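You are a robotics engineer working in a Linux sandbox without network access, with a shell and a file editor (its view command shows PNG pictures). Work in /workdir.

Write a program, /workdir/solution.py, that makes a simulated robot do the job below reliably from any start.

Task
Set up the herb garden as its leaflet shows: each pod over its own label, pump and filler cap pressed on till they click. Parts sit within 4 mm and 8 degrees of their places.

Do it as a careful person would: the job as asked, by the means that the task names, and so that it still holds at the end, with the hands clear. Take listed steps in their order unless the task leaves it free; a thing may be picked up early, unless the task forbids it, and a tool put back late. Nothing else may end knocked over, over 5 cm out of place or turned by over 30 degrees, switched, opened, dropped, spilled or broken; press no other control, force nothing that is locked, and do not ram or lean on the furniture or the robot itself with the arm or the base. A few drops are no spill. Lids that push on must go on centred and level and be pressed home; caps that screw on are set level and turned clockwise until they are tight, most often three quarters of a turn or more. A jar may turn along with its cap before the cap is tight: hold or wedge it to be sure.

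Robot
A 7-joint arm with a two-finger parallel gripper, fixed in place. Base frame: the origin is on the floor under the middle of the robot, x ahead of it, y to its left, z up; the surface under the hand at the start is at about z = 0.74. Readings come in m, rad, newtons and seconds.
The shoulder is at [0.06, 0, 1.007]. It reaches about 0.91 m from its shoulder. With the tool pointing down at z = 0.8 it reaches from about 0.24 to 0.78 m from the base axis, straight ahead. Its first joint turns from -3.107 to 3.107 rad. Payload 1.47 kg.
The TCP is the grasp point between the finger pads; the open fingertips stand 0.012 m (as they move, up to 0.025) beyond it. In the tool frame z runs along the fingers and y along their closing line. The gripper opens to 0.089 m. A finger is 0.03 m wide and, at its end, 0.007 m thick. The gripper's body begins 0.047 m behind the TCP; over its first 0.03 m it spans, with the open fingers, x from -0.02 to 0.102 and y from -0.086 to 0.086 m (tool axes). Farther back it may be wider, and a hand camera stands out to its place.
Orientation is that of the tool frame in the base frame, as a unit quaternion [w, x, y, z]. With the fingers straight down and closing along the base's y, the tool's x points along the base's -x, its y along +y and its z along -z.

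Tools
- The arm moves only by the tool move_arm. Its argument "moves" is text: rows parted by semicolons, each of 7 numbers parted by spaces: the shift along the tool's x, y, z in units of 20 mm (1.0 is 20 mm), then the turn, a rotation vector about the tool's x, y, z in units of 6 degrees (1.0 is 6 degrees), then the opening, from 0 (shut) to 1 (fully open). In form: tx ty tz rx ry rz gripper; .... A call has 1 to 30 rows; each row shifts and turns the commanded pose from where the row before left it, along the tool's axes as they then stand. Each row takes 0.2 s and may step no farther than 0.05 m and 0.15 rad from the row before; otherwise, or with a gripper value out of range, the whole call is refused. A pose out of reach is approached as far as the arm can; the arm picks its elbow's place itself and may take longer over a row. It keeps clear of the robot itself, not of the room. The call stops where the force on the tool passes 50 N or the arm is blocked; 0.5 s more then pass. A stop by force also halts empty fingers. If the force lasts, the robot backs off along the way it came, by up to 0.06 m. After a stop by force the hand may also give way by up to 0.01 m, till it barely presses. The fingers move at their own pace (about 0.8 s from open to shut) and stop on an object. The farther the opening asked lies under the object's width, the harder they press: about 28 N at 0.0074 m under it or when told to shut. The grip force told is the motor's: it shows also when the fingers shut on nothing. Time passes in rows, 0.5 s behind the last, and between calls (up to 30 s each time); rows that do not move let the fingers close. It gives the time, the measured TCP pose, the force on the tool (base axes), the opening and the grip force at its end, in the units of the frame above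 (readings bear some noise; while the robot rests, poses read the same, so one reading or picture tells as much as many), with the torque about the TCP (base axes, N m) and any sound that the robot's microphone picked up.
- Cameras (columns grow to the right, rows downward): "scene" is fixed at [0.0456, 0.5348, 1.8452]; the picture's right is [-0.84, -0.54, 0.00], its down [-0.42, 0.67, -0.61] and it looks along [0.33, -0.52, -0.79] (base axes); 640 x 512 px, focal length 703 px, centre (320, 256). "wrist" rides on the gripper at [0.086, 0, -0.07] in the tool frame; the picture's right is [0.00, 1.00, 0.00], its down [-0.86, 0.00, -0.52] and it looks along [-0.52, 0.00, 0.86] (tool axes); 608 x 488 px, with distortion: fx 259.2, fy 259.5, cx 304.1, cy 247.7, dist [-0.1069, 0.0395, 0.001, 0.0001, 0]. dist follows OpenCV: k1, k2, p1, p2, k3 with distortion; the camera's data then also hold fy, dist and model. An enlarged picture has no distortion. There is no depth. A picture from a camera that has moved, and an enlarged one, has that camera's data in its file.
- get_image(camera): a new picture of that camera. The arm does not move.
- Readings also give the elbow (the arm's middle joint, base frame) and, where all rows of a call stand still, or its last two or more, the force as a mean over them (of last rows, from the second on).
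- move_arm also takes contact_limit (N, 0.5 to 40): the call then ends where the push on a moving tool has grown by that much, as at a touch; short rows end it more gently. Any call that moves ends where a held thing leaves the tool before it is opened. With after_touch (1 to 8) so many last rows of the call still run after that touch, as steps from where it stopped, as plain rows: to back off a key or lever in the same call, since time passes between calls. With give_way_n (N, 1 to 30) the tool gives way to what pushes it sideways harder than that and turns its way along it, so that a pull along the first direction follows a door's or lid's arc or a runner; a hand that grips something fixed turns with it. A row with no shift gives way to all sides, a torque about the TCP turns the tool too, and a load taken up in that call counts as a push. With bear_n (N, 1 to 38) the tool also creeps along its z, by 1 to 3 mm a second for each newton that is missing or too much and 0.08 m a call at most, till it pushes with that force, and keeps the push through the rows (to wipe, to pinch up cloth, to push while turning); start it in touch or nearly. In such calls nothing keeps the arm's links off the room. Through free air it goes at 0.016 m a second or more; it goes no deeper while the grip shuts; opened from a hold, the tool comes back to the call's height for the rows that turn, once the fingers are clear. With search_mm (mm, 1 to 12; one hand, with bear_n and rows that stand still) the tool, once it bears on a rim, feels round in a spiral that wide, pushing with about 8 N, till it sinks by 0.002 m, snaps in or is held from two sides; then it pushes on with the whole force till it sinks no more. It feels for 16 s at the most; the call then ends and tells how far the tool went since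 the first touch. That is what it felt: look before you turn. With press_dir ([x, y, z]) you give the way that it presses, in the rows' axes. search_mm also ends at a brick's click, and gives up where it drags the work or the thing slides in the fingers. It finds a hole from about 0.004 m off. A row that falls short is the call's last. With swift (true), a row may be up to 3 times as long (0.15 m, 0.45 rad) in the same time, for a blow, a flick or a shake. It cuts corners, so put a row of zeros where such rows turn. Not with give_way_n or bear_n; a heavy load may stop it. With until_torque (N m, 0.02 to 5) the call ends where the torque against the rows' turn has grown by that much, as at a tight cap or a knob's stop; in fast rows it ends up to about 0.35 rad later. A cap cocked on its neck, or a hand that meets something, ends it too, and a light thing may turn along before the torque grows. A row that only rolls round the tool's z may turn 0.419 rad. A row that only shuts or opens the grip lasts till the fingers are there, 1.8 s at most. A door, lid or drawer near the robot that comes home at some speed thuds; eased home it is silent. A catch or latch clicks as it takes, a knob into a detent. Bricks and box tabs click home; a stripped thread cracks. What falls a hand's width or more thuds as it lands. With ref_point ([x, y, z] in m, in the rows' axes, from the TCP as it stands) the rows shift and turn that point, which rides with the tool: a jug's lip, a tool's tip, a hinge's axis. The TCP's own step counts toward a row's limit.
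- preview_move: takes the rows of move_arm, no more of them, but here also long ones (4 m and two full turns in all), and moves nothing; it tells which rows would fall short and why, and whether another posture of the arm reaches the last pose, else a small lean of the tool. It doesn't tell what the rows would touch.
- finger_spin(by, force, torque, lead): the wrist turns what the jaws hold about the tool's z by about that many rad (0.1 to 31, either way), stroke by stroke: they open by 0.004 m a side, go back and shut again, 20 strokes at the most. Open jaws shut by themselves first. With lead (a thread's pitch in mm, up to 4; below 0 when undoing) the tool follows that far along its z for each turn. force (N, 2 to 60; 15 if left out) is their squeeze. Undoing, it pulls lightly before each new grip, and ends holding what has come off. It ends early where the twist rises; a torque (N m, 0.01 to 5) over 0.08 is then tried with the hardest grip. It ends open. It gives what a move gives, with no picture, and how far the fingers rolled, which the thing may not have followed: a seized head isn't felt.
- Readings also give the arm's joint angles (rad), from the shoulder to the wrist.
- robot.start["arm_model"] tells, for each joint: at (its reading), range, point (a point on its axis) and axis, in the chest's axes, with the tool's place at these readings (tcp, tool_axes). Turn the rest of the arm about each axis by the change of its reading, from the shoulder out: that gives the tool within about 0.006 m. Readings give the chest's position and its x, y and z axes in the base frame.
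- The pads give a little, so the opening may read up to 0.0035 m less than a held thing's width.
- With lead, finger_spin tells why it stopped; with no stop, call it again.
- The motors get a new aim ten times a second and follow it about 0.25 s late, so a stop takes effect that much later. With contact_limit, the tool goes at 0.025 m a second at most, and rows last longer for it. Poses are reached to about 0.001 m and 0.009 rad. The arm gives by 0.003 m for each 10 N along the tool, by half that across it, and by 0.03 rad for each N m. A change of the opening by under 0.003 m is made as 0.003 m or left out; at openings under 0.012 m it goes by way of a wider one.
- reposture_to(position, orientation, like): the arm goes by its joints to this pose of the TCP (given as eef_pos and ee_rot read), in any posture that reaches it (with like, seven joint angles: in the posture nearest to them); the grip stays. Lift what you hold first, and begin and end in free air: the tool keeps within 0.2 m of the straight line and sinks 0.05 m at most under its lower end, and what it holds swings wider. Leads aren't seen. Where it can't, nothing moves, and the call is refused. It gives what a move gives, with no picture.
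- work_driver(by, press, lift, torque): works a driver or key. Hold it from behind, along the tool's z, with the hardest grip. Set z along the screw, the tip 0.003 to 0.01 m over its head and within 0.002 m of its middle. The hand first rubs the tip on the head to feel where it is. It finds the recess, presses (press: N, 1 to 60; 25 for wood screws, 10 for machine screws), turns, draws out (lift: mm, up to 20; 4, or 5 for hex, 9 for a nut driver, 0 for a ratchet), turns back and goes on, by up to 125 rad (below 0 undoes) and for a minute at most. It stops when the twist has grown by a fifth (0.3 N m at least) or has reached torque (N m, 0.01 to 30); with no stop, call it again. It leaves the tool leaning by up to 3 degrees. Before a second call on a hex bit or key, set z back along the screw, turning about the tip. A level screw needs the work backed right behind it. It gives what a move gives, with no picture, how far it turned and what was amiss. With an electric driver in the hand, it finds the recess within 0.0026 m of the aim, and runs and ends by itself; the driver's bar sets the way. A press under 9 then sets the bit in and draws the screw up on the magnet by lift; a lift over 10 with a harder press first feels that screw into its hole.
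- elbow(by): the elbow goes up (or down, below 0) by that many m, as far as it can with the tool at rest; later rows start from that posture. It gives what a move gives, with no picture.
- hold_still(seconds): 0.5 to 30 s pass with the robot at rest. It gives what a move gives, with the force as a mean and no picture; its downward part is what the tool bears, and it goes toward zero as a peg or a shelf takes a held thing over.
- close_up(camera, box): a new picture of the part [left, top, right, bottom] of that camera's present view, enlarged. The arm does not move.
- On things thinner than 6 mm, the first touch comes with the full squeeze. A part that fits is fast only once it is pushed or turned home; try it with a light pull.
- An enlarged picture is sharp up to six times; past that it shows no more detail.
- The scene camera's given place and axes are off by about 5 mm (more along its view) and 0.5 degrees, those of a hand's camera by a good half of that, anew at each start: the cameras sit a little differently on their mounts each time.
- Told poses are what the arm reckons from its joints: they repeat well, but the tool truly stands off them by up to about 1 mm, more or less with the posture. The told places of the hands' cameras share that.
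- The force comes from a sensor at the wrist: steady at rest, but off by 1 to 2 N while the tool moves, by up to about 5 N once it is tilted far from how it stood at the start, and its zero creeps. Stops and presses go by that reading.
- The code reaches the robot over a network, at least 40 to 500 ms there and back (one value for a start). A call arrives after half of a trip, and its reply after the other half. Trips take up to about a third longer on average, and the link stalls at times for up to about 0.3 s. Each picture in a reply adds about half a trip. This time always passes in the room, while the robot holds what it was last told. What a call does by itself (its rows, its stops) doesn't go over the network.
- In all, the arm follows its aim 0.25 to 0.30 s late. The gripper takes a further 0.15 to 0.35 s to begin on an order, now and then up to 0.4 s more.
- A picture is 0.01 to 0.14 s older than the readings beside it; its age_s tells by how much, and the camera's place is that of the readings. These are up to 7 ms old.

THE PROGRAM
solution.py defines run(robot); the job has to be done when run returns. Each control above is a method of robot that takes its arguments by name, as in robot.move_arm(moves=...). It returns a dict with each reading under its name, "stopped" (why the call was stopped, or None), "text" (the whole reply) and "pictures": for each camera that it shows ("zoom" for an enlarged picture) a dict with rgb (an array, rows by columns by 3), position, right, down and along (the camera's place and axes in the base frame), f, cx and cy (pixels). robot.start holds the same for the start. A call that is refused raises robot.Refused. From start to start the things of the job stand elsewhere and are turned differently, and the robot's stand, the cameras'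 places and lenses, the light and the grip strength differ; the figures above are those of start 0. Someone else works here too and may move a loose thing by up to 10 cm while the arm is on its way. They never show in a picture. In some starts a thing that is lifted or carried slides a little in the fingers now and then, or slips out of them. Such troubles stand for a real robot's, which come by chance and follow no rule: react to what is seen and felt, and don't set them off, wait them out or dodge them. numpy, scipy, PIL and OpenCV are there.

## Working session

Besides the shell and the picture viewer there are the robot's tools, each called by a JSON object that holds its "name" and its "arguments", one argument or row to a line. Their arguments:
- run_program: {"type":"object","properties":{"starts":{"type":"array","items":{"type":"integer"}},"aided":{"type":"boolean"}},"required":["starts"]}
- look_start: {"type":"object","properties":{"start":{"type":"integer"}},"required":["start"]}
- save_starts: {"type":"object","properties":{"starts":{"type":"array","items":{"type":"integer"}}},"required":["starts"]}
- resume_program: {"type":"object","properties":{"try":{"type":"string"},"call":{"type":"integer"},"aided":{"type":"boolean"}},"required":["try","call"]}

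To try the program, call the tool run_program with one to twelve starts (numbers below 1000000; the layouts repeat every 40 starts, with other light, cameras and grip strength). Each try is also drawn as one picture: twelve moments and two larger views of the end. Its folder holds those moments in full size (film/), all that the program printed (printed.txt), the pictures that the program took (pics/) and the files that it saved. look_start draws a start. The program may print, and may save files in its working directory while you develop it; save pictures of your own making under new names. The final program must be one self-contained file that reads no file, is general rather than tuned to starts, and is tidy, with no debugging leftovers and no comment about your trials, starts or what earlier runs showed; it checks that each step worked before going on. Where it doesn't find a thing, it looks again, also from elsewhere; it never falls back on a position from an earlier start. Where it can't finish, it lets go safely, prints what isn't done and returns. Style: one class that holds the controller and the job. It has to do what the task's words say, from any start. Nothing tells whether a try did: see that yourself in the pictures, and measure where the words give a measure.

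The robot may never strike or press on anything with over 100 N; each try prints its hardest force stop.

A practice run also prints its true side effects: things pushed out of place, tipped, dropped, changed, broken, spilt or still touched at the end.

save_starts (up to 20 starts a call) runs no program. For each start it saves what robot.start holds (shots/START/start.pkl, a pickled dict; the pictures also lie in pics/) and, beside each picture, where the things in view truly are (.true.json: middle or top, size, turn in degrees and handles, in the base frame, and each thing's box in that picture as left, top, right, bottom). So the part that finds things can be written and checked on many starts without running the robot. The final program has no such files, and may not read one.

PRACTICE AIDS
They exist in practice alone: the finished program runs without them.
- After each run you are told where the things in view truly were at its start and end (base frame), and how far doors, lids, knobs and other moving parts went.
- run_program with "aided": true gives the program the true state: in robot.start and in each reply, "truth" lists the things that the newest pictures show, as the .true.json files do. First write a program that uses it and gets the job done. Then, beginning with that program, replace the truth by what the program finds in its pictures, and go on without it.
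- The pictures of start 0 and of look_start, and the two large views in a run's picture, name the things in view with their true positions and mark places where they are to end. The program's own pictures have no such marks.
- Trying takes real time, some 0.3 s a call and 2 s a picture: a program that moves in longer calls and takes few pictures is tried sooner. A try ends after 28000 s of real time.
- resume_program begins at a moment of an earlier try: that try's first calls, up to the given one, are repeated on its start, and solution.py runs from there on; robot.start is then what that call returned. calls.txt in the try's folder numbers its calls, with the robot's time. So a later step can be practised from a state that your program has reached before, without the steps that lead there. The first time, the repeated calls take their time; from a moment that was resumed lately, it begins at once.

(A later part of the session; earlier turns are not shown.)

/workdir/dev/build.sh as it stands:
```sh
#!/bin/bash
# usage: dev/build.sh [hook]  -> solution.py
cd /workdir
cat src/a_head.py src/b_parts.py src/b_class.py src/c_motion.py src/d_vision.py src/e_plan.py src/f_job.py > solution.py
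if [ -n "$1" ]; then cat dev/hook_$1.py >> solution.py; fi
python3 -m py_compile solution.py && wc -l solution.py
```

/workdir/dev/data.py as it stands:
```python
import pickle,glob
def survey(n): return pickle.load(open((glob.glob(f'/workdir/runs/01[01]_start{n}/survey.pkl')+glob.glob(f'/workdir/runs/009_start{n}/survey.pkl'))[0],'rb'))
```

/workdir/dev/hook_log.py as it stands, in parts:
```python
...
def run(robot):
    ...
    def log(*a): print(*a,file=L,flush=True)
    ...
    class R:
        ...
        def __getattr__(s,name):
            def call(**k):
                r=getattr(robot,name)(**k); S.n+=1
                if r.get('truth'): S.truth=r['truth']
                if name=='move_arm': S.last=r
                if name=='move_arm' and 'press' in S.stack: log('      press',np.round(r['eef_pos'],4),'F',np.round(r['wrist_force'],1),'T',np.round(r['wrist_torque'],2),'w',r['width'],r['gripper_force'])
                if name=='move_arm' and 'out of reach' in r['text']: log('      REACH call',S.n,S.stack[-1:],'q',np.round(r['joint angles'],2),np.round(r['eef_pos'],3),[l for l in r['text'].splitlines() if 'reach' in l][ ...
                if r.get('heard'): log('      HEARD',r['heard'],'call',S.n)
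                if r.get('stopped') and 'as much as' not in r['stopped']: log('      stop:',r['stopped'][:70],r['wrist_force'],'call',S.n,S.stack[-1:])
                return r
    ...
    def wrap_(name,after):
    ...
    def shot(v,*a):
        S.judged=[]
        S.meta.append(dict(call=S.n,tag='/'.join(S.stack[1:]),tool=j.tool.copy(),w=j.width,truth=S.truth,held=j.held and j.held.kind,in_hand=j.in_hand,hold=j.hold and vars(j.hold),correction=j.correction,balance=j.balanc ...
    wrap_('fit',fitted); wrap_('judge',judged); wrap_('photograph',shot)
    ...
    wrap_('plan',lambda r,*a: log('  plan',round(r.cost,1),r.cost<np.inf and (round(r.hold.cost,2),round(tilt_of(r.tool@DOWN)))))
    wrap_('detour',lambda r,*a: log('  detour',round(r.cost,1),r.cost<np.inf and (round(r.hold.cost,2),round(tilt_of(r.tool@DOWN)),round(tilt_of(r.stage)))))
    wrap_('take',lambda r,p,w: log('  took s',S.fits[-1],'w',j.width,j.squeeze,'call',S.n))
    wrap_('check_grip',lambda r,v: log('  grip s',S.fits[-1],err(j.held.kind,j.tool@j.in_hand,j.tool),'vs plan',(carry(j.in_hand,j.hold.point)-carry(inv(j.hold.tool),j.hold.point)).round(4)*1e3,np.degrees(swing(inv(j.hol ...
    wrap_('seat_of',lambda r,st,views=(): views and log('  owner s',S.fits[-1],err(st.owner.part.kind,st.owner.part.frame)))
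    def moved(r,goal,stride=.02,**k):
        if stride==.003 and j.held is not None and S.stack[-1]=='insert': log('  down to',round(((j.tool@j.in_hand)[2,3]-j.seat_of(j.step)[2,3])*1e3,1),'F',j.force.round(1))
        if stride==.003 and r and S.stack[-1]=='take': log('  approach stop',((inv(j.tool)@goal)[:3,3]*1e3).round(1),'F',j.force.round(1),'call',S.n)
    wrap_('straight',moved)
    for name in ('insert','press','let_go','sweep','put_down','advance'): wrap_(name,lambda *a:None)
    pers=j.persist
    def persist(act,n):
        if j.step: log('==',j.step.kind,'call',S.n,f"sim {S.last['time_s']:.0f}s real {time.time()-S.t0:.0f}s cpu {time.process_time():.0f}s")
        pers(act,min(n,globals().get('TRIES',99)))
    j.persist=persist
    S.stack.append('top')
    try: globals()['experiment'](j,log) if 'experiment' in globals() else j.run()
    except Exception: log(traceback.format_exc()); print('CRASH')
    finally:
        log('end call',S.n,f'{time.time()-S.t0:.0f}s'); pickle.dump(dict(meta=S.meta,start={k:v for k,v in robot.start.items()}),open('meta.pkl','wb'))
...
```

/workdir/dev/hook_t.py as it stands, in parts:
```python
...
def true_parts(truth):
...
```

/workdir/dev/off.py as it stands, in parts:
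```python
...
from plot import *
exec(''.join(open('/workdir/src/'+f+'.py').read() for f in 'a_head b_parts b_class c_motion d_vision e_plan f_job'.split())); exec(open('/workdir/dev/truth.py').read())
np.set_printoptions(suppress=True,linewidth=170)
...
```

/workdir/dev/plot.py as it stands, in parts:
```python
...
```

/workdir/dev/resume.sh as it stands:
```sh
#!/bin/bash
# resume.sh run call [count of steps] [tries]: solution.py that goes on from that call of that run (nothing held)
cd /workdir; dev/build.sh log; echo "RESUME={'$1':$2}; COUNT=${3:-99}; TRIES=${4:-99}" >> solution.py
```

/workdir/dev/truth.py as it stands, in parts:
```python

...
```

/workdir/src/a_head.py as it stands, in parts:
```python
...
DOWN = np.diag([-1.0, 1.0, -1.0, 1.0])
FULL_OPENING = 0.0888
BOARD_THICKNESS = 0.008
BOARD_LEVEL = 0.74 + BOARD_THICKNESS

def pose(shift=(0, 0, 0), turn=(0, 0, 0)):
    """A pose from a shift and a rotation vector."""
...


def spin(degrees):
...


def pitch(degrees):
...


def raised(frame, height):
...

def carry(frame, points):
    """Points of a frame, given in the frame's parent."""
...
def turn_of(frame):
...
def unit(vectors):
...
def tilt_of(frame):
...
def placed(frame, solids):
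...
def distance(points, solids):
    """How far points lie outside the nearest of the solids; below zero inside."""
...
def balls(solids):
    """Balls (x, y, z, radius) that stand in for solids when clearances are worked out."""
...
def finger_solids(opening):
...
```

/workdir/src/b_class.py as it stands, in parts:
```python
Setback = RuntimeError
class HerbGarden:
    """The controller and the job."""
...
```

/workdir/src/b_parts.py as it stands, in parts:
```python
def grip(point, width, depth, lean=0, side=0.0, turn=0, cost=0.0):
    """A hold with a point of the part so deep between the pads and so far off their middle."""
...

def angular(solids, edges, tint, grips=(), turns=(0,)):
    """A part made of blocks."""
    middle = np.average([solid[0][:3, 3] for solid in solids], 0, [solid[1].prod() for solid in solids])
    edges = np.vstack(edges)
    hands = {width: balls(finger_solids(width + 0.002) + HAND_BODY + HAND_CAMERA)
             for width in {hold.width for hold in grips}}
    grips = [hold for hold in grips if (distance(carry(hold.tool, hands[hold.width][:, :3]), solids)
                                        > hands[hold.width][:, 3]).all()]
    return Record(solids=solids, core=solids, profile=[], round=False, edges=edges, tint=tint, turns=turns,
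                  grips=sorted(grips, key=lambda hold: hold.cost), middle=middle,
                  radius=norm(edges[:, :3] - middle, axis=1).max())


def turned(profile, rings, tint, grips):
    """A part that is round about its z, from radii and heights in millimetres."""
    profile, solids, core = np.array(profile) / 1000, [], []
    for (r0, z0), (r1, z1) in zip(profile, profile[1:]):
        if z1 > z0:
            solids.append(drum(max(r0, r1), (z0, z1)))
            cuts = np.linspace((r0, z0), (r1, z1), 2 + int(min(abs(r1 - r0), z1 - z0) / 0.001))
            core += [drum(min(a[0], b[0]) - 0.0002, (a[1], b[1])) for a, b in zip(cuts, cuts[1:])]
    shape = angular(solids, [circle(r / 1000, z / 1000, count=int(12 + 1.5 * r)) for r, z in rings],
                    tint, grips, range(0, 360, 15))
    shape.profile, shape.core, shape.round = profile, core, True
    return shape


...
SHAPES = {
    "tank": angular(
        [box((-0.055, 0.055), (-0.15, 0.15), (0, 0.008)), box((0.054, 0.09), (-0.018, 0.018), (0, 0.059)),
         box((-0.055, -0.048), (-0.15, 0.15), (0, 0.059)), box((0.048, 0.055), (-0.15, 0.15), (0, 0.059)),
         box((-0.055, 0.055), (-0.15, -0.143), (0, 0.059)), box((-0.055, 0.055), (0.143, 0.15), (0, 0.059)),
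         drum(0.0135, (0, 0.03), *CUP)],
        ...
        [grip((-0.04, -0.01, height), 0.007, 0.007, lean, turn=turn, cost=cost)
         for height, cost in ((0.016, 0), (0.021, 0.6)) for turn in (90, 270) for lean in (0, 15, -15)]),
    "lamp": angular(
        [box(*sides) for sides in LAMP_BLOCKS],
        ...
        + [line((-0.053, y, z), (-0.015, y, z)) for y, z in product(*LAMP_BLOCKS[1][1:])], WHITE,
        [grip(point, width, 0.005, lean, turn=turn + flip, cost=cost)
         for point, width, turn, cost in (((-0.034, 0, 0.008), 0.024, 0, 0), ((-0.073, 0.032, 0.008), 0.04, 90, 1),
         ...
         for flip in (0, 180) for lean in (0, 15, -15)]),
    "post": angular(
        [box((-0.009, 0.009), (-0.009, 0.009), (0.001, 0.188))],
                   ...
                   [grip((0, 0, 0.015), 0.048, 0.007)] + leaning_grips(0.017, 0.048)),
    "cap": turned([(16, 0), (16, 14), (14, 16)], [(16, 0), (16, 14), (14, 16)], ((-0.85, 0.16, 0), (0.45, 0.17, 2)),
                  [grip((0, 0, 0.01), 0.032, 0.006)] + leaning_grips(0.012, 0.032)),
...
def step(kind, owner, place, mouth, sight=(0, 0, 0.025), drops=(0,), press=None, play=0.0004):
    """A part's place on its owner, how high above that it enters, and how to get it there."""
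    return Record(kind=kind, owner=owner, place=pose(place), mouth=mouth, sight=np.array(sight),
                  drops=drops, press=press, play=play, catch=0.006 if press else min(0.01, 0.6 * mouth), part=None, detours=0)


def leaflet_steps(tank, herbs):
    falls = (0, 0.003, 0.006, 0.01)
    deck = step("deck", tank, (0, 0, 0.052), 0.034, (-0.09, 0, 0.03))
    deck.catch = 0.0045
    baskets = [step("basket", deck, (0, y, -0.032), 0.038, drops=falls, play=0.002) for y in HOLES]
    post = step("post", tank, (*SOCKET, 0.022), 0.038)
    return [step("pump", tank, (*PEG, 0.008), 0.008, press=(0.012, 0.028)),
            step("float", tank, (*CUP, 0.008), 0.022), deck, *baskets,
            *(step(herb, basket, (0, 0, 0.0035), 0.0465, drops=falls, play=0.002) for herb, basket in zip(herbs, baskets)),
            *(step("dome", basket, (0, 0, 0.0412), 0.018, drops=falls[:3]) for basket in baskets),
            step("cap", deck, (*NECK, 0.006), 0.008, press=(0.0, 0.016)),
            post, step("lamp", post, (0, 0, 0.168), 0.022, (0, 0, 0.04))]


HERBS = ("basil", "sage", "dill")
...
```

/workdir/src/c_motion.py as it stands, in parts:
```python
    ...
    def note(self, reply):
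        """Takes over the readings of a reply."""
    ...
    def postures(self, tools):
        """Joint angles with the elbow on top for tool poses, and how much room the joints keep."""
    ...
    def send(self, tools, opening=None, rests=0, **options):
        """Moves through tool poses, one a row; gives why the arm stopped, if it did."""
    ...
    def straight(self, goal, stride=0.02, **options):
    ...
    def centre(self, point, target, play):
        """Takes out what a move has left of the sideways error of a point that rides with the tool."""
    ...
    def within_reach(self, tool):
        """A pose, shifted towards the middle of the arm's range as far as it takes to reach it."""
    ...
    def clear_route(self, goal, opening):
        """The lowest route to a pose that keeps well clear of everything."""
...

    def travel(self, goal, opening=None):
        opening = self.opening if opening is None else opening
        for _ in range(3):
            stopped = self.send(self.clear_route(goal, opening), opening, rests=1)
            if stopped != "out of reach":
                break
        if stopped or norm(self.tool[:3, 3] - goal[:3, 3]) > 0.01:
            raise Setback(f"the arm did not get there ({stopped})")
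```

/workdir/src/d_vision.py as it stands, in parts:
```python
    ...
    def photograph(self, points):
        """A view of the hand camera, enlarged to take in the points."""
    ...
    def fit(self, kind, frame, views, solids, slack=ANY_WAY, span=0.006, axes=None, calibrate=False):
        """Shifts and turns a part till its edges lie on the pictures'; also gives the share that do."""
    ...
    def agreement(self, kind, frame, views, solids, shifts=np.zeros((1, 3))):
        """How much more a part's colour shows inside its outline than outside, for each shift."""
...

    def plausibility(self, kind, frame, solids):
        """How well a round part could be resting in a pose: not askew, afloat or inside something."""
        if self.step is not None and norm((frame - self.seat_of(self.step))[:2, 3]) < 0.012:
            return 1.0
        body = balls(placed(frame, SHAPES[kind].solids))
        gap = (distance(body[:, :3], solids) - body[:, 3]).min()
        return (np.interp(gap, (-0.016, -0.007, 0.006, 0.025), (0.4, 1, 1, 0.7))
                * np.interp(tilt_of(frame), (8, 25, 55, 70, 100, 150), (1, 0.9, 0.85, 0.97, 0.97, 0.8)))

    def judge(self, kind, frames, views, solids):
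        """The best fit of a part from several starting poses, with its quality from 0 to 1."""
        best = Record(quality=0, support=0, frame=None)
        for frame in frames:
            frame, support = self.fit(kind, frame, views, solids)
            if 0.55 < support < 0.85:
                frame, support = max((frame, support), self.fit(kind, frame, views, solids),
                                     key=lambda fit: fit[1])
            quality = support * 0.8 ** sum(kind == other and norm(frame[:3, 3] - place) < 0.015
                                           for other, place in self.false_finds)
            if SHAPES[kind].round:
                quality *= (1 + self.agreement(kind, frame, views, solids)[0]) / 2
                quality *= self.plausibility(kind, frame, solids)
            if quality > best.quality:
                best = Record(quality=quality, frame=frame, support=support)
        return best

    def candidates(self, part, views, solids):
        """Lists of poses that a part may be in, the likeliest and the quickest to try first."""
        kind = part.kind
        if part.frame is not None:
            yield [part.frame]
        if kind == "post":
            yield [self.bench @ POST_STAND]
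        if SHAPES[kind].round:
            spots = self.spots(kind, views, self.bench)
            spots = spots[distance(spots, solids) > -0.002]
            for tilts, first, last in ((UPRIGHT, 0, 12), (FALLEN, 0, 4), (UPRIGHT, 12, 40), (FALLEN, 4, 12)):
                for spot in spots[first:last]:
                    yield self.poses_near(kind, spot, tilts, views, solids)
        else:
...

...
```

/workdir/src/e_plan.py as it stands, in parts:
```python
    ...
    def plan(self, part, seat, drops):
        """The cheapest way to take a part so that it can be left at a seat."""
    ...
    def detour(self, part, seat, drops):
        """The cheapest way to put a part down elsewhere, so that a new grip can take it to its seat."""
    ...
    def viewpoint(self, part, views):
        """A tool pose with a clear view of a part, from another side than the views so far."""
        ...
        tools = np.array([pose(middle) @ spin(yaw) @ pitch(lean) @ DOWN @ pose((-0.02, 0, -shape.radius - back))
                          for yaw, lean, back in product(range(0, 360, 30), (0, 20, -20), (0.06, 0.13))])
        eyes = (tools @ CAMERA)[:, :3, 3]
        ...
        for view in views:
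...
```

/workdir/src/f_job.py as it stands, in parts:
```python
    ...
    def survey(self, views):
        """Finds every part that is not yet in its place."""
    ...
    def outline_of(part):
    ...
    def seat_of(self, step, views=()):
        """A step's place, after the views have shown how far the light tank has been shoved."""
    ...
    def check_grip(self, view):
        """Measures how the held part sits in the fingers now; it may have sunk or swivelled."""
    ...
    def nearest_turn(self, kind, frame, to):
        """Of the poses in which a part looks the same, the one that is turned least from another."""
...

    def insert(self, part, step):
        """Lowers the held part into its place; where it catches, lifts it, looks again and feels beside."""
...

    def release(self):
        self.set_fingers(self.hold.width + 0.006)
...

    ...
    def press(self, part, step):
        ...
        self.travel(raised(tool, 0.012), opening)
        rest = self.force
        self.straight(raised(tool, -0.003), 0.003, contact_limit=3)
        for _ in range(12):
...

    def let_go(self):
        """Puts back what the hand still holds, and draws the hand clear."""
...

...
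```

{"name": "resume_program", "arguments": {
  "try": "018_start14",
  "call": 367,
  "aided": true
}}

```text
start 14: the program ran to its end; ended at 932 s after 5 calls; force stops 0; side effects: none; picture: runs/022_start14/film.png
truly, at the start (base frame, m): level float middle [0.376, -0.33, 0.787], turned -108.0 degrees; planter deck middle [0.403, -0.039, 0.761], turned 75.0 degrees; grow basket middle [0.368, 0.25, 0.773], turned -90.0 degrees; basil pod middle [0.682, 0.011, 0.775], turned -11.0 degrees; sprouting dome middle [0.368, 0.165, 0.764], turned -90.0 degrees; grow basket middle [0.462, 0.215, 0.773], turned -156.0 degrees; sage pod middle [0.549, 0.195, 0.775], turned -96.0 degrees; sprouting dome middle [0.654, 0.202, 0.764], turned -172.0 degrees; grow basket middle [0.562, 0.272, 0.773], turned 158.0 degrees; dill pod middle [0.641, 0.264, 0.775], turned 58.0 degrees; sprouting dome middle [0.541, 0.139, 0.764], turned -4.0 degrees; lamp post middle [0.458, -0.27, 0.843], turned -90.0 degrees; grow lamp middle [0.6, -0.373, 0.762], turned -9.0 degrees; water pump middle [0.683, -0.265, 0.766], turned 43.0 degrees; filler cap middle [0.44, -0.438, 0.756], turned 45.0 degrees; garden kit board middle [0.498, -0.07, 0.756], turned -90.0 degrees
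truly, at the end (base frame, m): level float middle [0.585, -0.185, 0.795], turned -30.0 degrees; planter deck middle [0.558, -0.071, 0.813], turned -90.0 degrees; grow basket middle [0.559, -0.117, 0.793], turned 30.0 degrees; basil pod middle [0.557, 0.025, 0.799], turned -164.0 degrees; sprouting dome middle [0.56, -0.117, 0.825], turned 15.0 degrees; grow basket middle [0.557, 0.024, 0.793], turned -4.0 degrees; sage pod middle [0.558, -0.045, 0.799], turned -128.0 degrees; sprouting dome middle [0.558, -0.046, 0.825], turned -112.0 degrees; grow basket middle [0.558, -0.045, 0.793], turned -21.0 degrees; dill pod middle [0.56, -0.118, 0.799], turned 117.0 degrees; sprouting dome middle [0.557, 0.024, 0.825], turned 146.0 degrees; lamp post middle [0.458, -0.27, 0.843], turned -90.0 degrees; grow lamp middle [0.6, -0.373, 0.762], turned -9.0 degrees; water pump middle [0.54, -0.165, 0.774], turned -153.0 degrees; filler cap middle [0.44, -0.438, 0.756], turned 45.0 degrees; planter tank middle [0.575, -0.07, 0.778], turned -90.0 degrees
The herb garden is set up.
```

```bash
cd /workdir; cat runs/022_start14/log.txt | tr -s ' '
```

```text
== dome call 367 sim 922s real 0s cpu 1s
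labels [] 0s
== dome call 367 sim 922s real 0s cpu 1s
 inspect dome ['q0.52 s0.85'] e[-1.5 0.2 -2.5] t0.6/0 call 371
 owner s 0.86 e[-1.2 0.2 -0.2] t0.1/0
end call 372 8s
```

```bash
cd /workdir; dev/resume.sh 018_start14 370 1 2
```

```text
1291 solution.py
```

{"name": "resume_program", "arguments": {
  "try": "018_start14",
  "call": 370,
  "aided": true
}}

```text
start 14: the program ran to its end; ended at 978 s after 37 calls; force stops 0; side effects: none; picture: runs/023_start14/film.png
truly, at the start (base frame, m): level float middle [0.376, -0.33, 0.787], turned -108.0 degrees; planter deck middle [0.403, -0.039, 0.761], turned 75.0 degrees; grow basket middle [0.368, 0.25, 0.773], turned -90.0 degrees; basil pod middle [0.682, 0.011, 0.775], turned -11.0 degrees; sprouting dome middle [0.368, 0.165, 0.764], turned -90.0 degrees; grow basket middle [0.462, 0.215, 0.773], turned -156.0 degrees; sage pod middle [0.549, 0.195, 0.775], turned -96.0 degrees; sprouting dome middle [0.654, 0.202, 0.764], turned -172.0 degrees; grow basket middle [0.562, 0.272, 0.773], turned 158.0 degrees; dill pod middle [0.641, 0.264, 0.775], turned 58.0 degrees; sprouting dome middle [0.541, 0.139, 0.764], turned -4.0 degrees; lamp post middle [0.458, -0.27, 0.843], turned -90.0 degrees; grow lamp middle [0.6, -0.373, 0.762], turned -9.0 degrees; water pump middle [0.683, -0.265, 0.766], turned 43.0 degrees; filler cap middle [0.44, -0.438, 0.756], turned 45.0 degrees; garden kit board middle [0.498, -0.07, 0.756], turned -90.0 degrees
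truly, at the end (base frame, m): level float middle [0.585, -0.185, 0.795], turned -30.0 degrees; planter deck middle [0.558, -0.071, 0.813], turned -90.0 degrees; grow basket middle [0.559, -0.117, 0.793], turned 30.0 degrees; basil pod middle [0.557, 0.025, 0.799], turned -164.0 degrees; sprouting dome middle [0.56, -0.117, 0.825], turned 15.0 degrees; grow basket middle [0.557, 0.024, 0.793], turned -4.0 degrees; sage pod middle [0.558, -0.045, 0.799], turned -128.0 degrees; sprouting dome middle [0.558, -0.046, 0.825], turned -112.0 degrees; grow basket middle [0.558, -0.045, 0.793], turned -21.0 degrees; dill pod middle [0.56, -0.118, 0.799], turned 117.0 degrees; sprouting dome middle [0.557, 0.024, 0.825], turned 146.0 degrees; lamp post middle [0.458, -0.27, 0.843], turned -90.0 degrees; grow lamp middle [0.6, -0.373, 0.762], turned -9.0 degrees; water pump middle [0.54, -0.165, 0.774], turned -153.0 degrees; filler cap middle [0.44, -0.438, 0.756], turned 45.0 degrees; planter tank middle [0.575, -0.07, 0.778], turned -90.0 degrees
Looking again: the arm did not get there (out of reach).
Looking again: the bench cannot be looked over.
Stopped: the bench cannot be looked over. Not in place: post, lamp, cap.
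```

```bash
cd /workdir; cat runs/023_start14/log.txt | tr -s ' ' | cut -c1-330 | head -30
```

```text
== cap call 370 sim 930s real 0s cpu 1s
labels [] 0s
== cap call 370 sim 930s real 0s cpu 1s
 REACH call 373 ['inspect'] q [-3.06 -1.38 1.54 1.65 1.37 1.63 -1.37] [ 0.423 -0.437 0.836] out of reach, approached as far as the arm can: row 5 (row 5: joint 1 at its end (1 is at the shoulder); short by 0.002 m and 0.105 rad)
 REACH call 374 ['inspect'] q [-3.06 -1.35 1.55 1.65 1.36 1.62 -1.35] [ 0.424 -0.436 0.838] out of reach, approached as far as the arm can: row 3 (row 3: joint 1 at its end (1 is at the shoulder); short by 0.001 m and 0.087 rad)
 REACH call 375 ['inspect'] q [-3.06 -1.36 1.55 1.65 1.36 1.62 -1.34] [ 0.425 -0.436 0.838] out of reach, approached as far as the arm can: row 3 (row 3: joint 1 at its end (1 is at the shoulder); short by 0.001 m and 0.087 rad)
 !!SETBACK the arm did not get there (out of reach) call 375
 REACH call 376 ['straight'] q [-3.06 -1.24 1.62 1.64 1.24 1.55 -1.31] [ 0.426 -0.435 0.853] out of reach, approached as far as the arm can: row 2 (row 2: joint 1 at its end (1 is at the shoulder); short by 0.015 m and 0.0 rad)
 REACH call 377 ['sweep'] q [-3.06 -1.23 1.56 1.61 1.23 1.62 -1.31] [ 0.427 -0.434 0.883] out of reach, approached as far as the arm can: row 1 (row 1: joint 1 at its end (1 is at the shoulder); short by 0.009 m and 0.0 rad)
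 REACH call 378 ['sweep'] q [-3.06 -1.17 1.56 1.6 1.18 1.61 -1.3 ] [ 0.429 -0.433 0.904] out of reach, approached as far as the arm can: row 1 (row 1: joint 1 at its end (1 is at the shoulder); short by 0.011 m and 0.0 rad)
 REACH call 379 ['sweep'] q [-3.06 -1.06 1.62 1.58 1.07 1.56 -1.25] [ 0.43 -0.433 0.919] out of reach, approached as far as the arm can: row 1 (row 1: joint 1 at its end (1 is at the shoulder); short by 0.02 m and 0.0 rad)
 REACH call 380 ['sweep'] q [-3.06 -1.04 1.61 1.56 1.05 1.58 -1.24] [ 0.431 -0.432 0.932] out of reach, approached as far as the arm can: row 1 (row 1: joint 1 at its end (1 is at the shoulder); short by 0.02 m and 0.0 rad)
 REACH call 381 ['sweep'] q [-3.06 -1.01 1.62 1.55 1.02 1.57 -1.24] [ 0.432 -0.431 0.942] out of reach, approached as far as the arm can: row 1 (row 1: joint 1 at its end (1 is at the shoulder); short by 0.027 m and 0.0 rad)
 REACH call 382 ['sweep'] q [-3.06 -0.97 1.64 1.53 0.98 1.57 -1.21] [ 0.433 -0.43 0.954] out of reach, approached as far as the arm can: row 1 (row 1: joint 1 at its end (1 is at the shoulder); short by 0.023 m and 0.0 rad)
 REACH call 383 ['sweep'] q [-3.06 -0.95 1.63 1.51 0.96 1.59 -1.21] [ 0.434 -0.429 0.966] out of reach, approached as far as the arm can: row 1 (row 1: joint 1 at its end (1 is at the shoulder); short by 0.021 m and 0.0 rad)
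 REACH call 384 ['sweep'] q [-3.06 -0.94 1.62 1.5 0.96 1.6 -1.2 ] [ 0.436 -0.428 0.975] out of reach, approached as far as the arm can: row 1 (row 1: joint 1 at its end (1 is at the shoulder); short by 0.018 m and 0.0 rad)
 REACH call 385 ['sweep'] q [-3.06 -0.93 1.61 1.48 0.95 1.61 -1.2 ] [ 0.437 -0.428 0.984] out of reach, approached as far as the arm can: row 1 (row 1: joint 1 at its end (1 is at the shoulder); short by 0.029 m and 0.0 rad)
 REACH call 386 ['sweep'] q [-3.07 -0.9 1.63 1.47 0.92 1.61 -1.18] [ 0.438 -0.427 0.991] out of reach, approached as far as the arm can: row 1 (row 1: joint 1 at its end (1 is at the shoulder); short by 0.027 m and 0.0 rad)
 REACH call 387 ['sweep'] q [-3.06 -0.9 1.62 1.46 0.91 1.61 -1.19] [ 0.439 -0.426 0.998] out of reach, approached as far as the arm can: row 1 (row 1: joint 1 at its end (1 is at the shoulder); short by 0.024 m and 0.0 rad)
 REACH call 388 ['sweep'] q [-3.06 -0.89 1.62 1.45 0.9 1.62 -1.18] [ 0.44 -0.426 1.004] out of reach, approached as far as the arm can: row 1 (row 1: joint 1 at its end (1 is at the shoulder); short by 0.021 m and 0.0 rad)
 REACH call 389 ['sweep'] q [-3.07 -0.88 1.62 1.43 0.9 1.63 -1.17] [ 0.441 -0.425 1.01 ] out of reach, approached as far as the arm can: row 1 (row 1: joint 1 at its end (1 is at the shoulder); short by 0.02 m and 0.0 rad)
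 REACH call 390 ['sweep'] q [-3.06 -0.88 1.61 1.43 0.89 1.63 -1.18] [ 0.442 -0.424 1.015] out of reach, approached as far as the arm can: row 1 (row 1: joint 1 at its end (1 is at the shoulder); short by 0.016 m and 0.0 rad)
 REACH call 391 ['sweep'] q [-3.06 -0.87 1.61 1.42 0.89 1.64 -1.17] [ 0.442 -0.422 1.02 ] out of reach, approached as far as the arm can: row 1 (row 1: joint 1 at its end (1 is at the shoulder); short by 0.034 m and 0.0 rad)
 REACH call 392 ['sweep'] q [-3.06 -0.87 1.61 1.4 0.88 1.65 -1.17] [ 0.442 -0.423 1.025] out of reach, approached as far as the arm can: row 1 (row 1: joint 1 at its end (1 is at the shoulder); short by 0.018 m and 0.0 rad)
 REACH call 393 ['sweep'] q [-3.06 -0.84 1.62 1.41 0.86 1.64 -1.16] [ 0.443 -0.422 1.03 ] out of reach, approached as far as the arm can: row 1 (row 1: joint 1 at its end (1 is at the shoulder); short by 0.013 m and 0.0 rad)
 REACH call 394 ['sweep'] q [-3.06 -0.84 1.62 1.39 0.86 1.65 -1.16] [ 0.444 -0.421 1.034] out of reach, approached as far as the arm can: row 1 (row 1: joint 1 at its end (1 is at the shoulder); short by 0.009 m and 0.0 rad)
 REACH call 395 ['sweep'] q [-3.06 -0.83 1.62 1.38 0.85 1.66 -1.15] [ 0.446 -0.42 1.039] out of reach, approached as far as the arm can: row 1 (row 1: joint 1 at its end (1 is at the shoulder); short by 0.007 m and 0.0 rad)
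 REACH call 400 ['sweep'] q [-3.06 -0.98 1.61 0.95 1.13 2.11 -2.46] [ 0.575 -0.246 1.052] out of reach, approached as far as the arm can: row 6 (row 6: joint 1 at its end (1 is at the shoulder); short by 0.034 m and 0.017 rad)
 REACH call 401 ['sweep'] q [-3.06 -0.98 1.61 0.94 1.13 2.11 -2.46] [ 0.576 -0.247 1.052] out of reach, approached as far as the arm can: row 3 (row 3: joint 1 at its end (1 is at the shoulder); short by 0.032 m and 0.0 rad)
 REACH call 402 ['sweep'] q [-3.06 -0.98 1.61 0.94 1.13 2.11 -2.46] [ 0.575 -0.247 1.052] out of reach, approached as far as the arm can: row 3 (row 3: joint 1 at its end (1 is at the shoulder); short by 0.032 m and 0.0 rad)
```

```bash
cd /workdir; cat > /tmp/t28.py <<'E'
exec(open('/workdir/dev/off.py').read())
for n in range(20):
    d=survey(n); T=d['tank'][:3,3]; TP=true_parts(d['truth']); far=sorted(TP,key=lambda p:-norm(p.centre[:2]-(.06,0)))
    print(n,T[:2].round(2),'far',' '.join(f"{p.kind}{norm(p.centre[:2]-(.06,0)):.2f}" for p in far[:2]),'near',f"{far[-1].kind}{norm(far[-1].centre[:2]-(.06,0)):.2f}",'| rel',' '.join(f"{p.kind}{(p.centre-T)[:2].round(2)}" for p in TP if p.kind in('lamp','float','cap')), 'lampyaw %.0f'%[np.degrees(turn_of(p.frame)[2]) for p in TP if p.kind=='lamp'][0])
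E
python3 /tmp/t28.py | tr -s ' '
```

```text
0 [ 0.46 -0.22] far lamp0.65 basil0.63 near basket0.24 | rel float[-0.12 -0.24] lamp[ 0.02 -0.28] cap[-0.16 -0.34] lampyaw 3
1 [ 0.46 -0.17] far lamp0.66 basket0.60 near dome0.15 | rel float[-0.09 -0.35] lamp[ 0.05 -0.31] cap[-0.16 -0.23] lampyaw 42
2 [ 0.61 -0.07] far dill0.74 float0.73 near deck0.38 | rel float[ 0.04 -0.36] lamp[ 0.01 -0.27] cap[-0.2 -0.38] lampyaw 90
3 [ 0.56 -0.22] far float0.73 lamp0.71 near dome0.26 | rel float[-0.15 -0.42] lamp[ 0.01 -0.27] cap[-0.23 -0.28] lampyaw 90
4 [ 0.56 -0.17] far dill0.68 lamp0.67 near basket0.29 | rel float[-0.24 -0.35] lamp[ 0.01 -0.27] cap[-0.12 -0.37] lampyaw 90
5 [ 0.51 -0.12] far lamp0.64 basket0.63 near dome0.28 | rel float[-0.23 -0.24] lamp[ 0.05 -0.28] cap[-0.15 -0.28] lampyaw -82
6 [ 0.56 -0.22] far lamp0.76 float0.69 near dome0.26 | rel float[-0.09 -0.33] lamp[ 0.05 -0.31] cap[-0.15 -0.24] lampyaw 86
7 [ 0.51 -0.07] far basil0.69 sage0.67 near deck0.28 | rel float[-0.18 -0.3 ] lamp[-0.02 -0.31] cap[-0.24 -0.3 ] lampyaw -81
8 [ 0.46 -0.22] far lamp0.68 cap0.61 near dome0.21 | rel float[-0.14 -0.23] lamp[ 0.04 -0.3 ] cap[-0.24 -0.36] lampyaw -21
9 [ 0.56 -0.12] far sage0.67 basil0.64 near basket0.32 | rel float[-0.19 -0.24] lamp[-0.03 -0.29] cap[-0.22 -0.38] lampyaw -97
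10 [ 0.56 -0.27] far lamp0.77 sage0.69 near basket0.30 | rel float[-0.23 -0.31] lamp[ 0.06 -0.26] cap[-0.16 -0.27] lampyaw -94
11 [ 0.61 -0.27] far lamp0.81 basil0.73 near basket0.33 | rel float[-0.13 -0.27] lamp[ 0.05 -0.28] cap[-0.24 -0.3 ] lampyaw 48
12 [ 0.46 -0.17] far cap0.71 sage0.63 near dome0.17 | rel float[-0.16 -0.22] lamp[ 0.01 -0.27] cap[ 0.06 -0.38] lampyaw 90
13 [ 0.46 -0.07] far dome0.59 sage0.57 near dome0.21 | rel float[-0.24 -0.42] lamp[ 0.04 -0.28] cap[-0.19 -0.33] lampyaw -171
14 [ 0.56 -0.07] far pump0.68 lamp0.66 near deck0.35 | rel float[-0.18 -0.26] lamp[ 0.04 -0.3 ] cap[-0.12 -0.37] lampyaw 81
15 [ 0.46 -0.17] far lamp0.63 float0.59 near dome0.22 | rel float[-0.14 -0.36] lamp[ 0.05 -0.28] cap[-0.14 -0.23] lampyaw -79
16 [ 0.51 -0.12] far dome0.64 cap0.61 near dome0.28 | rel float[-0.19 -0.37] lamp[ 0.01 -0.27] cap[-0.09 -0.38] lampyaw 90
17 [ 0.56 -0.22] far lamp0.77 float0.69 near dome0.28 | rel float[-0.16 -0.38] lamp[ 0.06 -0.32] cap[-0.23 -0.37] lampyaw 100
18 [ 0.61 -0.12] far dill0.74 cap0.74 near dome0.33 | rel float[-0.13 -0.28] lamp[ 0.05 -0.25] cap[ 0. -0.38] lampyaw -108
19 [ 0.61 -0.22] far float0.76 lamp0.74 near dome0.34 | rel float[-0.05 -0.35] lamp[ 0.01 -0.27] cap[-0.14 -0.35] lampyaw 90
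```

```bash
cd /workdir; cat > dev/ed.py <<'E'
import re
def sub(p,a,b):
    p='/workdir/src/'+p+'.py' if '/' not in p else p
    s=open(p).read(); assert s.count(a)==1,(p,a,s.count(a)); open(p,'w').write(s.replace(a,b))
def swap(p,first,until,new):
    p='/workdir/src/'+p+'.py' if '/' not in p else p
    s=open(p).read(); a=s.index(first); b=s.index(until,a) if until else len(s); open(p,'w').write(s[:a]+new+s[b:])
E
python3 - <<'E'
exec(open('dev/ed.py').read())
swap('f_job','    def insert(','    def release(','''    def lower(self, seat, drop, catch):
        """Lowers the held part; if it sticks, twists it to and fro under a light push. Tells if it went in."""
        for twists in (True, False):
            height = (self.tool @ self.in_hand - seat)[2, 3]
            self.straight(raised(self.tool, (drop or -0.005) - height), 0.003, contact_limit=4)
            frame = self.tool @ self.in_hand
            if self.squeeze < 3 or (frame - seat)[2, 3] < drop + catch:
                return True
            if twists:
                angle = min(SHAPES[self.held.kind].twist, 12 if tilt_of(self.tool @ DOWN) < 20 else 4)
                self.send([raised(frame, -0.003) @ spin(angle * share) @ inv(self.in_hand)
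                           for share in (0, 0.5, 1, 0.5, 0, -0.5, -1, -0.5) * 2 + (0,)], rests=1)
        return False

    def insert(self, part, step):
        """Puts the held part in its place; where it catches, lifts it, looks again and feels beside."""
        shape = SHAPES[part.kind]
        for nudge in ((0, 0), (0, 0), (1.5, 0), (-1.5, 0), (0, 1.2), (0, -1.2), (3, 0), (-3, 0)):
            seat = self.seat_of(step)
            way = self.way(part, self.hold, seat, step.drops, self.in_hand)
            if way.cost == np.inf:
                raise Setback(f"the {part.kind} cannot be put in with this grip")
            self.travel(pose(seat[:3, :3] @ step.sight) @ raised(way.tool, step.mouth))
            around = self.outline_of(step.owner.part)
            around = around[norm(around - raised(seat, step.mouth)[:3, 3], axis=1) < shape.radius + 0.05]
            view = self.photograph(np.vstack([around, carry(self.tool @ self.in_hand, shape.edges[:, :3])]))
            self.check_grip(view)
            seat = self.nearest_turn(part.kind, self.seat_of(step, [view]), self.tool @ self.in_hand)
            aim = pose(unit(self.tool[:3, :2].T * (1, 1, 0)).T @ nudge / 1000) @ seat
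            self.straight(raised(aim, step.mouth + 0.005) @ inv(self.in_hand), rests=1)
            self.centre(self.in_hand[:3, 3], aim[:3, 3], step.play)
            if self.lower(aim, way.drop, step.catch):
                part.frame = seat
                return self.release()
            self.straight(raised(self.tool, 0.03))
        raise Setback(f"the {part.kind} does not go in")

''')
swap('f_job','        rest = self.force\n','    def let_go(','''        rest, pushed = self.force, np.zeros(3)
        self.straight(raised(tool, -0.003), 0.003, contact_limit=3)
        for _ in range(24):
            push = self.force - rest
            if self.clicked or push[2] > HARDEST_PRESS - 1:
                break
            shift = np.r_[0.00015 * push[:2], -min(0.0025, 0.0005 * (HARDEST_PRESS - push[2]))]
            pushed += shift
            if self.send([pose(shift) @ self.tool], rests=1):
                break
        self.send([pose(-share * pushed) @ self.tool for share in (0.25, 0.5, 0.75, 1)], rests=1)
        self.straight(raised(self.tool, 0.05))

''')
sub('a_head','BOARD_THICKNESS = 0.008\n','HARDEST_PRESS = 47\nBOARD_THICKNESS = 0.008\n')
sub('b_parts','press=(0.012, 0.028)','press=(0.017, 0.028)')
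sub('b_parts','catch=0.006 if press','catch=0.0045 if press')
sub('b_parts','''def angular(solids, edges, tint, grips=(), turns=(0,)):''','''def angular(solids, edges, tint, grips=(), turns=(0,), twist=3.0):''') if False else None
sub('a_head','def angular(solids, edges, tint, grips=(), turns=(0,)):','def angular(solids, edges, tint, grips=(), turns=(0,), twist=3.0):') if 'def angular' in open('src/a_head.py').read() else sub('b_parts','def angular(solids, edges, tint, grips=(), turns=(0,)):','def angular(solids, edges, tint, grips=(), turns=(0,), twist=3.0):')
sub('b_parts','middle=middle,\n','middle=middle, twist=twist,\n')
sub('b_parts','tint, grips, range(0, 360, 15))','tint, grips, range(0, 360, 15), 12)')
sub('b_parts','''for turn in (90, 270) for lean in (0, 15, -15)]),''','''for turn in (90, 270)
         for lean in (0, 15, -15, 30, -30)], twist=0.7),''')
swap('b_parts','        [grip(point, width, 0.005, lean, turn=turn + flip, cost=cost)','    "post": angular(','''        [grip(point, width, 0.005, lean, side, turn + flip, cost)
         for point, width, turn, cost in (((-0.034, 0, 0.0085), 0.024, 0, 0), ((0, 0, 0.021), 0.029, 0, 3),
                                          *(((-0.073, y, 0.0095), 0.039, 90, 35 * abs(y))
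                                            for y in (0.032, -0.032, 0.065, -0.065, 0.09, -0.09)))
         for flip in (0, 180)
         for lean, side in ((0, 0), *((sign * lean, -sign * side) for sign in (1, -1) for lean, side in
                                      ((12, 0), (15, 0.011), (30, 0.011), (45, 0.012), (60, 0.012))))]),
''')
sub('b_parts','[(16, 0), (16, 14), (14, 16)], ((-0.85','[(12.5, 0), (16, 0), (16, 14), (14, 16)], ((-0.85')
swap('d_vision','    def plausibility(','    def candidates(','''    def plausibility(self, kind, frame, solids):
        """How well a round part could be resting in a pose: not askew, afloat or inside something."""
        steady = np.interp(tilt_of(frame), (8, 25, 55, 70, 100, 150), (1, 0.92, 0.85, 0.97, 0.97, 0.85))
        if self.step is not None and norm((frame - self.seat_of(self.step))[:2, 3]) < 0.012:
            return steady
        body = balls(placed(frame, SHAPES[kind].solids))
        gap = (distance(body[:, :3], solids) - body[:, 3]).min()
        return steady * np.interp(gap, (-0.016, -0.007, 0.006, 0.025), (0.4, 1, 1, 0.7))

    def judge(self, kind, frames, views, solids):
        """The best fit of a part from several starting poses, with its quality from 0 to 1."""
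        shape, best = SHAPES[kind], Record(quality=0, support=0, frame=None)
        fits = [self.fit(kind, frame, views, solids) for frame in frames]
        overturn = pose(2 * shape.middle) @ pitch(180)
        fits += ([self.fit(kind, frame, views, solids) for frame, support in fits if 0.55 < support < 0.85]
                 + [self.fit(kind, frame @ overturn, views, solids) for frame, support in fits
                    if shape.round and support > 0.55 and tilt_of(frame) > 25])
        for frame, support in fits:
            quality = support * 0.8 ** sum(kind == other and norm(frame[:3, 3] - place) < 0.015
                                           for other, place in self.false_finds)
            if shape.round and quality > best.quality:
                quality *= (1 + self.agreement(kind, frame, views, solids)[0]) / 2
                quality *= self.plausibility(kind, frame, solids)
            if quality > best.quality:
                best = Record(quality=quality, frame=frame, support=support)
        return best

''')
swap('c_motion','    def travel(',None,'''    def go(self, goal, opening):
        """Follows a clear route; gives why the arm stopped short, if it did."""
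        for _ in range(3):
            stopped = self.send(self.clear_route(goal, opening), opening, rests=1)
            if stopped != "out of reach":
                break
        return stopped

    def raise_elbow(self):
        """The elbow wanders sideways as the arm moves; this brings it back on top, high over the bench."""
        for _ in range(4):
            if not self.go(self.within_reach(raised(self.tool, 1.22 - self.tool[2, 3])), self.opening):
                break
        x, y, z, w = Rotation.from_matrix(self.tool[:3, :3]).as_quat()
        with suppress(self.robot.Refused):
            self.note(self.robot.reposture_to(position=self.tool[:3, 3].tolist(), orientation=[w, x, y, z],
                                              like=self.postures(self.tool[None])[0][0].tolist()))

    def travel(self, goal, opening=None):
        if abs(self.joints[2]) > (0.6 if self.held is None else 1.3):
            self.raise_elbow()
        stopped = self.go(goal, self.opening if opening is None else opening)
        if stopped or norm(self.tool[:3, 3] - goal[:3, 3]) > 0.01:
            raise Setback(f"the arm did not get there ({stopped})")
''')
sub('e_plan','(0, 20, -20), (0.06, 0.13))])','(0, 20, -20, 40, -40), (0.06, 0.13))])')
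p='/workdir/dev/hook_log.py'
sub(p,"w=j.width,","w=j.width,joints=j.joints,")
sub(p,"    wrap_('straight',moved)","    wrap_('straight',moved)\n    f_=j.raise_elbow\n    def re_(): q=j.joints; f_(); log('  elbow',q.round(2),'->',j.joints.round(2),'call',S.n)\n    j.raise_elbow=re_")
sub(p,"""if name=='move_arm' and 'press' in S.stack: log(""","""if r.get('heard') and 'press' in S.stack: log(""")
sub(p,"'put_down','advance')","'put_down','advance','lower')")
sub(p,"S.stack[-1]=='insert'","S.stack[-1]=='lower'")
sub(p,"[l for l in r['text'].splitlines() if 'reach' in l][0][:200]","[l for l in r['text'].splitlines() if 'reach' in l][0][48:200]")
E
dev/build.sh log; cat > /tmp/t29.py <<'E'
exec(open('/workdir/dev/off.py').read())
for k in ('lamp','deck'):
    print(k,len(SHAPES[k].grips))
    for h in SHAPES[k].grips:
        b=balls(finger_solids(h.width)); low=(carry(h.tool,b[:,:3])[:,2]-b[:,3]).min()
        if k=='deck' or h.point[1] in (0,.032): print('  ',h.point,round(h.cost,2),round(tilt_of(h.tool@DOWN)),'low %.1f'%(low*1e3))
E
python3 /tmp/t29.py | uniq -c
```

```text
1332 solution.py
      1 lamp 132
      2    [-0.034   0.      0.0085] 0.0 0 low 3.5
      4    [-0.034   0.      0.0085] 0.3 12 low 0.5
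      2    [-0.073   0.032   0.0095] 1.12 0 low 4.5
      4    [-0.073   0.032   0.0095] 1.42 12 low 1.5
      2    [-0.073   0.032   0.0095] 1.72 15 low -2.0
      2    [-0.073   0.032   0.0095] 2.09 30 low -7.8
      2    [-0.073   0.032   0.0095] 2.49 45 low -13.2
      2    [-0.073   0.032   0.0095] 2.86 60 low -16.6
      2    [0.    0.    0.021] 3.0 0 low 16.0
      4    [0.    0.    0.021] 3.3 12 low 13.0
      4    [0.    0.    0.021] 3.59 15 low 9.5
      4    [0.    0.    0.021] 3.97 30 low 3.7
      4    [0.    0.    0.021] 4.37 45 low -1.7
      4    [0.    0.    0.021] 4.74 60 low -5.1
      1 deck 12
      2    [-0.04  -0.01   0.016] 0.0 0 low 9.0
      2    [-0.04  -0.01   0.021] 0.6 0 low 14.0
      4    [-0.04  -0.01   0.021] 0.97 15 low 10.4
      4    [-0.04  -0.01   0.021] 1.35 30 low 7.4
```

```bash
cd /workdir; python3 - <<'E'
exec(open('dev/ed.py').read())
sub('b_parts','(sign * lean, -sign * side)','(sign * lean, sign * side)')
sub('b_parts','((12, 0), (15, 0.011), (30, 0.011), (45, 0.012), (60, 0.012))','((10, 0.002), (18, 0.011), (30, 0.011), (45, 0.012), (60, 0.012))')
E
python3 /tmp/t29.py | uniq -c | head -14; cat > dev/feas.py <<'E'
exec(open('/workdir/dev/off.py').read())
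# feas.py layouts : plans for parts at the limits of reach, with the layouts moved to the extreme tank places
for n in map(int,sys.argv[1:]):
    d=survey(n)
    for tx,ty in ((.608,-.27),(.458,-.17),(.608,-.07)):
        j=HerbGarden(Record(start=d['start'])); T=d['tank']; M=pose((tx-T[0,3],ty-T[1,3],0)); j.bench=j.tank.frame=M@T
        TP=true_parts(d['truth'])
        for p in TP: p.frame=M@p.frame
        j.parts=[j.tank]+TP; o=[]; t=time.time()
        for st in leaflet_steps(Record(part=j.tank),HERBS):
            seat=j.seat_of(st); p=min([p for p in TP if p.kind==st.kind and not p.seated],key=lambda p:norm(p.frame[:3,3]-seat[:3,3])); c=carry(p.frame,SHAPES[p.kind].middle); r=norm(c[:2]-(.06,0))
            if r>.72 or r<.25:
                try: j.viewpoint(p,[])
                except Setback: o.append(f'NOVIEW {p.kind}{r:.2f}')
                w=j.plan(p,seat,st.drops); s=f'{p.kind}{r:.2f}:{w.cost:.1f}'
                if w.cost>5: w2=j.detour(p,seat,st.drops); s+=f'/{w2.cost:.1f}'
                if w.cost>4: o.append(s)
            p.frame,p.seated,st.part=seat,True,p
        if o: print(n,(tx,ty),' '.join(o),f'{time.time()-t:.0f}s',flush=True)
E
(python3 dev/feas.py 0 1 2 3 4 5 6 7 8 9 > /tmp/f1.txt 2>&1 & python3 dev/feas.py 10 11 12 13 14 15 16 17 18 19 > /tmp/f2.txt 2>&1; wait); cat /tmp/f1.txt /tmp/f2.txt
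```

```text
      1 lamp 148
      2    [-0.034   0.      0.0085] 0.0 0 low 3.5
      4    [-0.034   0.      0.0085] 0.29 10 low 1.3
      2    [-0.034   0.      0.0085] 0.97 30 low 2.2
      2    [-0.073   0.032   0.0095] 1.12 0 low 4.5
      4    [-0.073   0.032   0.0095] 1.41 10 low 2.3
      2    [-0.034   0.      0.0085] 1.74 60 low 3.2
      2    [-0.073   0.032   0.0095] 1.79 18 low 3.5
      4    [-0.073   0.032   0.0095] 2.09 30 low 3.2
      3    [-0.073   0.032   0.0095] 2.49 45 low 3.8
      3    [-0.073   0.032   0.0095] 2.86 60 low 4.2
      2    [0.    0.    0.021] 3.0 0 low 16.0
      4    [0.    0.    0.021] 3.29 10 low 13.8
      4    [0.    0.    0.021] 3.67 18 low 15.0
Still running in the background as job /tmp/bash_jobs.1000/96537e2181b0 (pid 5095).
```

```bash
cat /tmp/f1.txt /tmp/f2.txt
```

```text
0 (0.608, -0.27) basil0.78:4.8 27s
0 (0.608, -0.07) basil0.81:6.3/4.9 82s
1 (0.608, -0.27) basket0.73:inf/6.9 35s
1 (0.608, -0.07) basket0.78:inf/6.9 32s
2 (0.608, -0.27) cap0.74:4.3 7s
3 (0.608, -0.27) float0.79:inf/inf dill0.75:5.2/4.1 74s
3 (0.608, -0.07) sage0.75:inf/7.5 50s
4 (0.608, -0.07) dill0.76:inf/7.1 59s
5 (0.608, -0.27) sage0.76:inf/6.6 lamp0.80:5.3/4.7 81s
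5 (0.608, -0.07) basket0.74:inf/6.2 basil0.72:inf/4.5 86s
6 (0.608, -0.27) lamp0.84:5.0/6.1 17s
7 (0.608, -0.27) basil0.73:inf/7.6 sage0.73:inf/6.8 107s
7 (0.608, -0.07) basil0.78:inf/8.8 sage0.76:inf/7.7 102s
8 (0.608, -0.27) lamp0.80:4.2 2s
9 (0.608, -0.27) sage0.77:inf/5.2 51s
10 (0.608, -0.27) lamp0.79:4.0 9s
11 (0.608, -0.27) basil0.73:inf/7.0 46s
12 (0.608, -0.27) cap0.88:inf/inf 29s
12 (0.608, -0.07) sage0.80:4.9 cap0.75:4.3 20s
13 (0.608, -0.27) float0.75:inf/10.4 lamp0.82:inf/5.6 27s
15 (0.608, -0.27) lamp0.79:4.5 10s
16 (0.608, -0.27) cap0.79:5.8/7.2 14s
17 (0.608, -0.27) lamp0.86:inf/6.0 14s
18 (0.608, -0.27) cap0.85:inf/inf 17s
```

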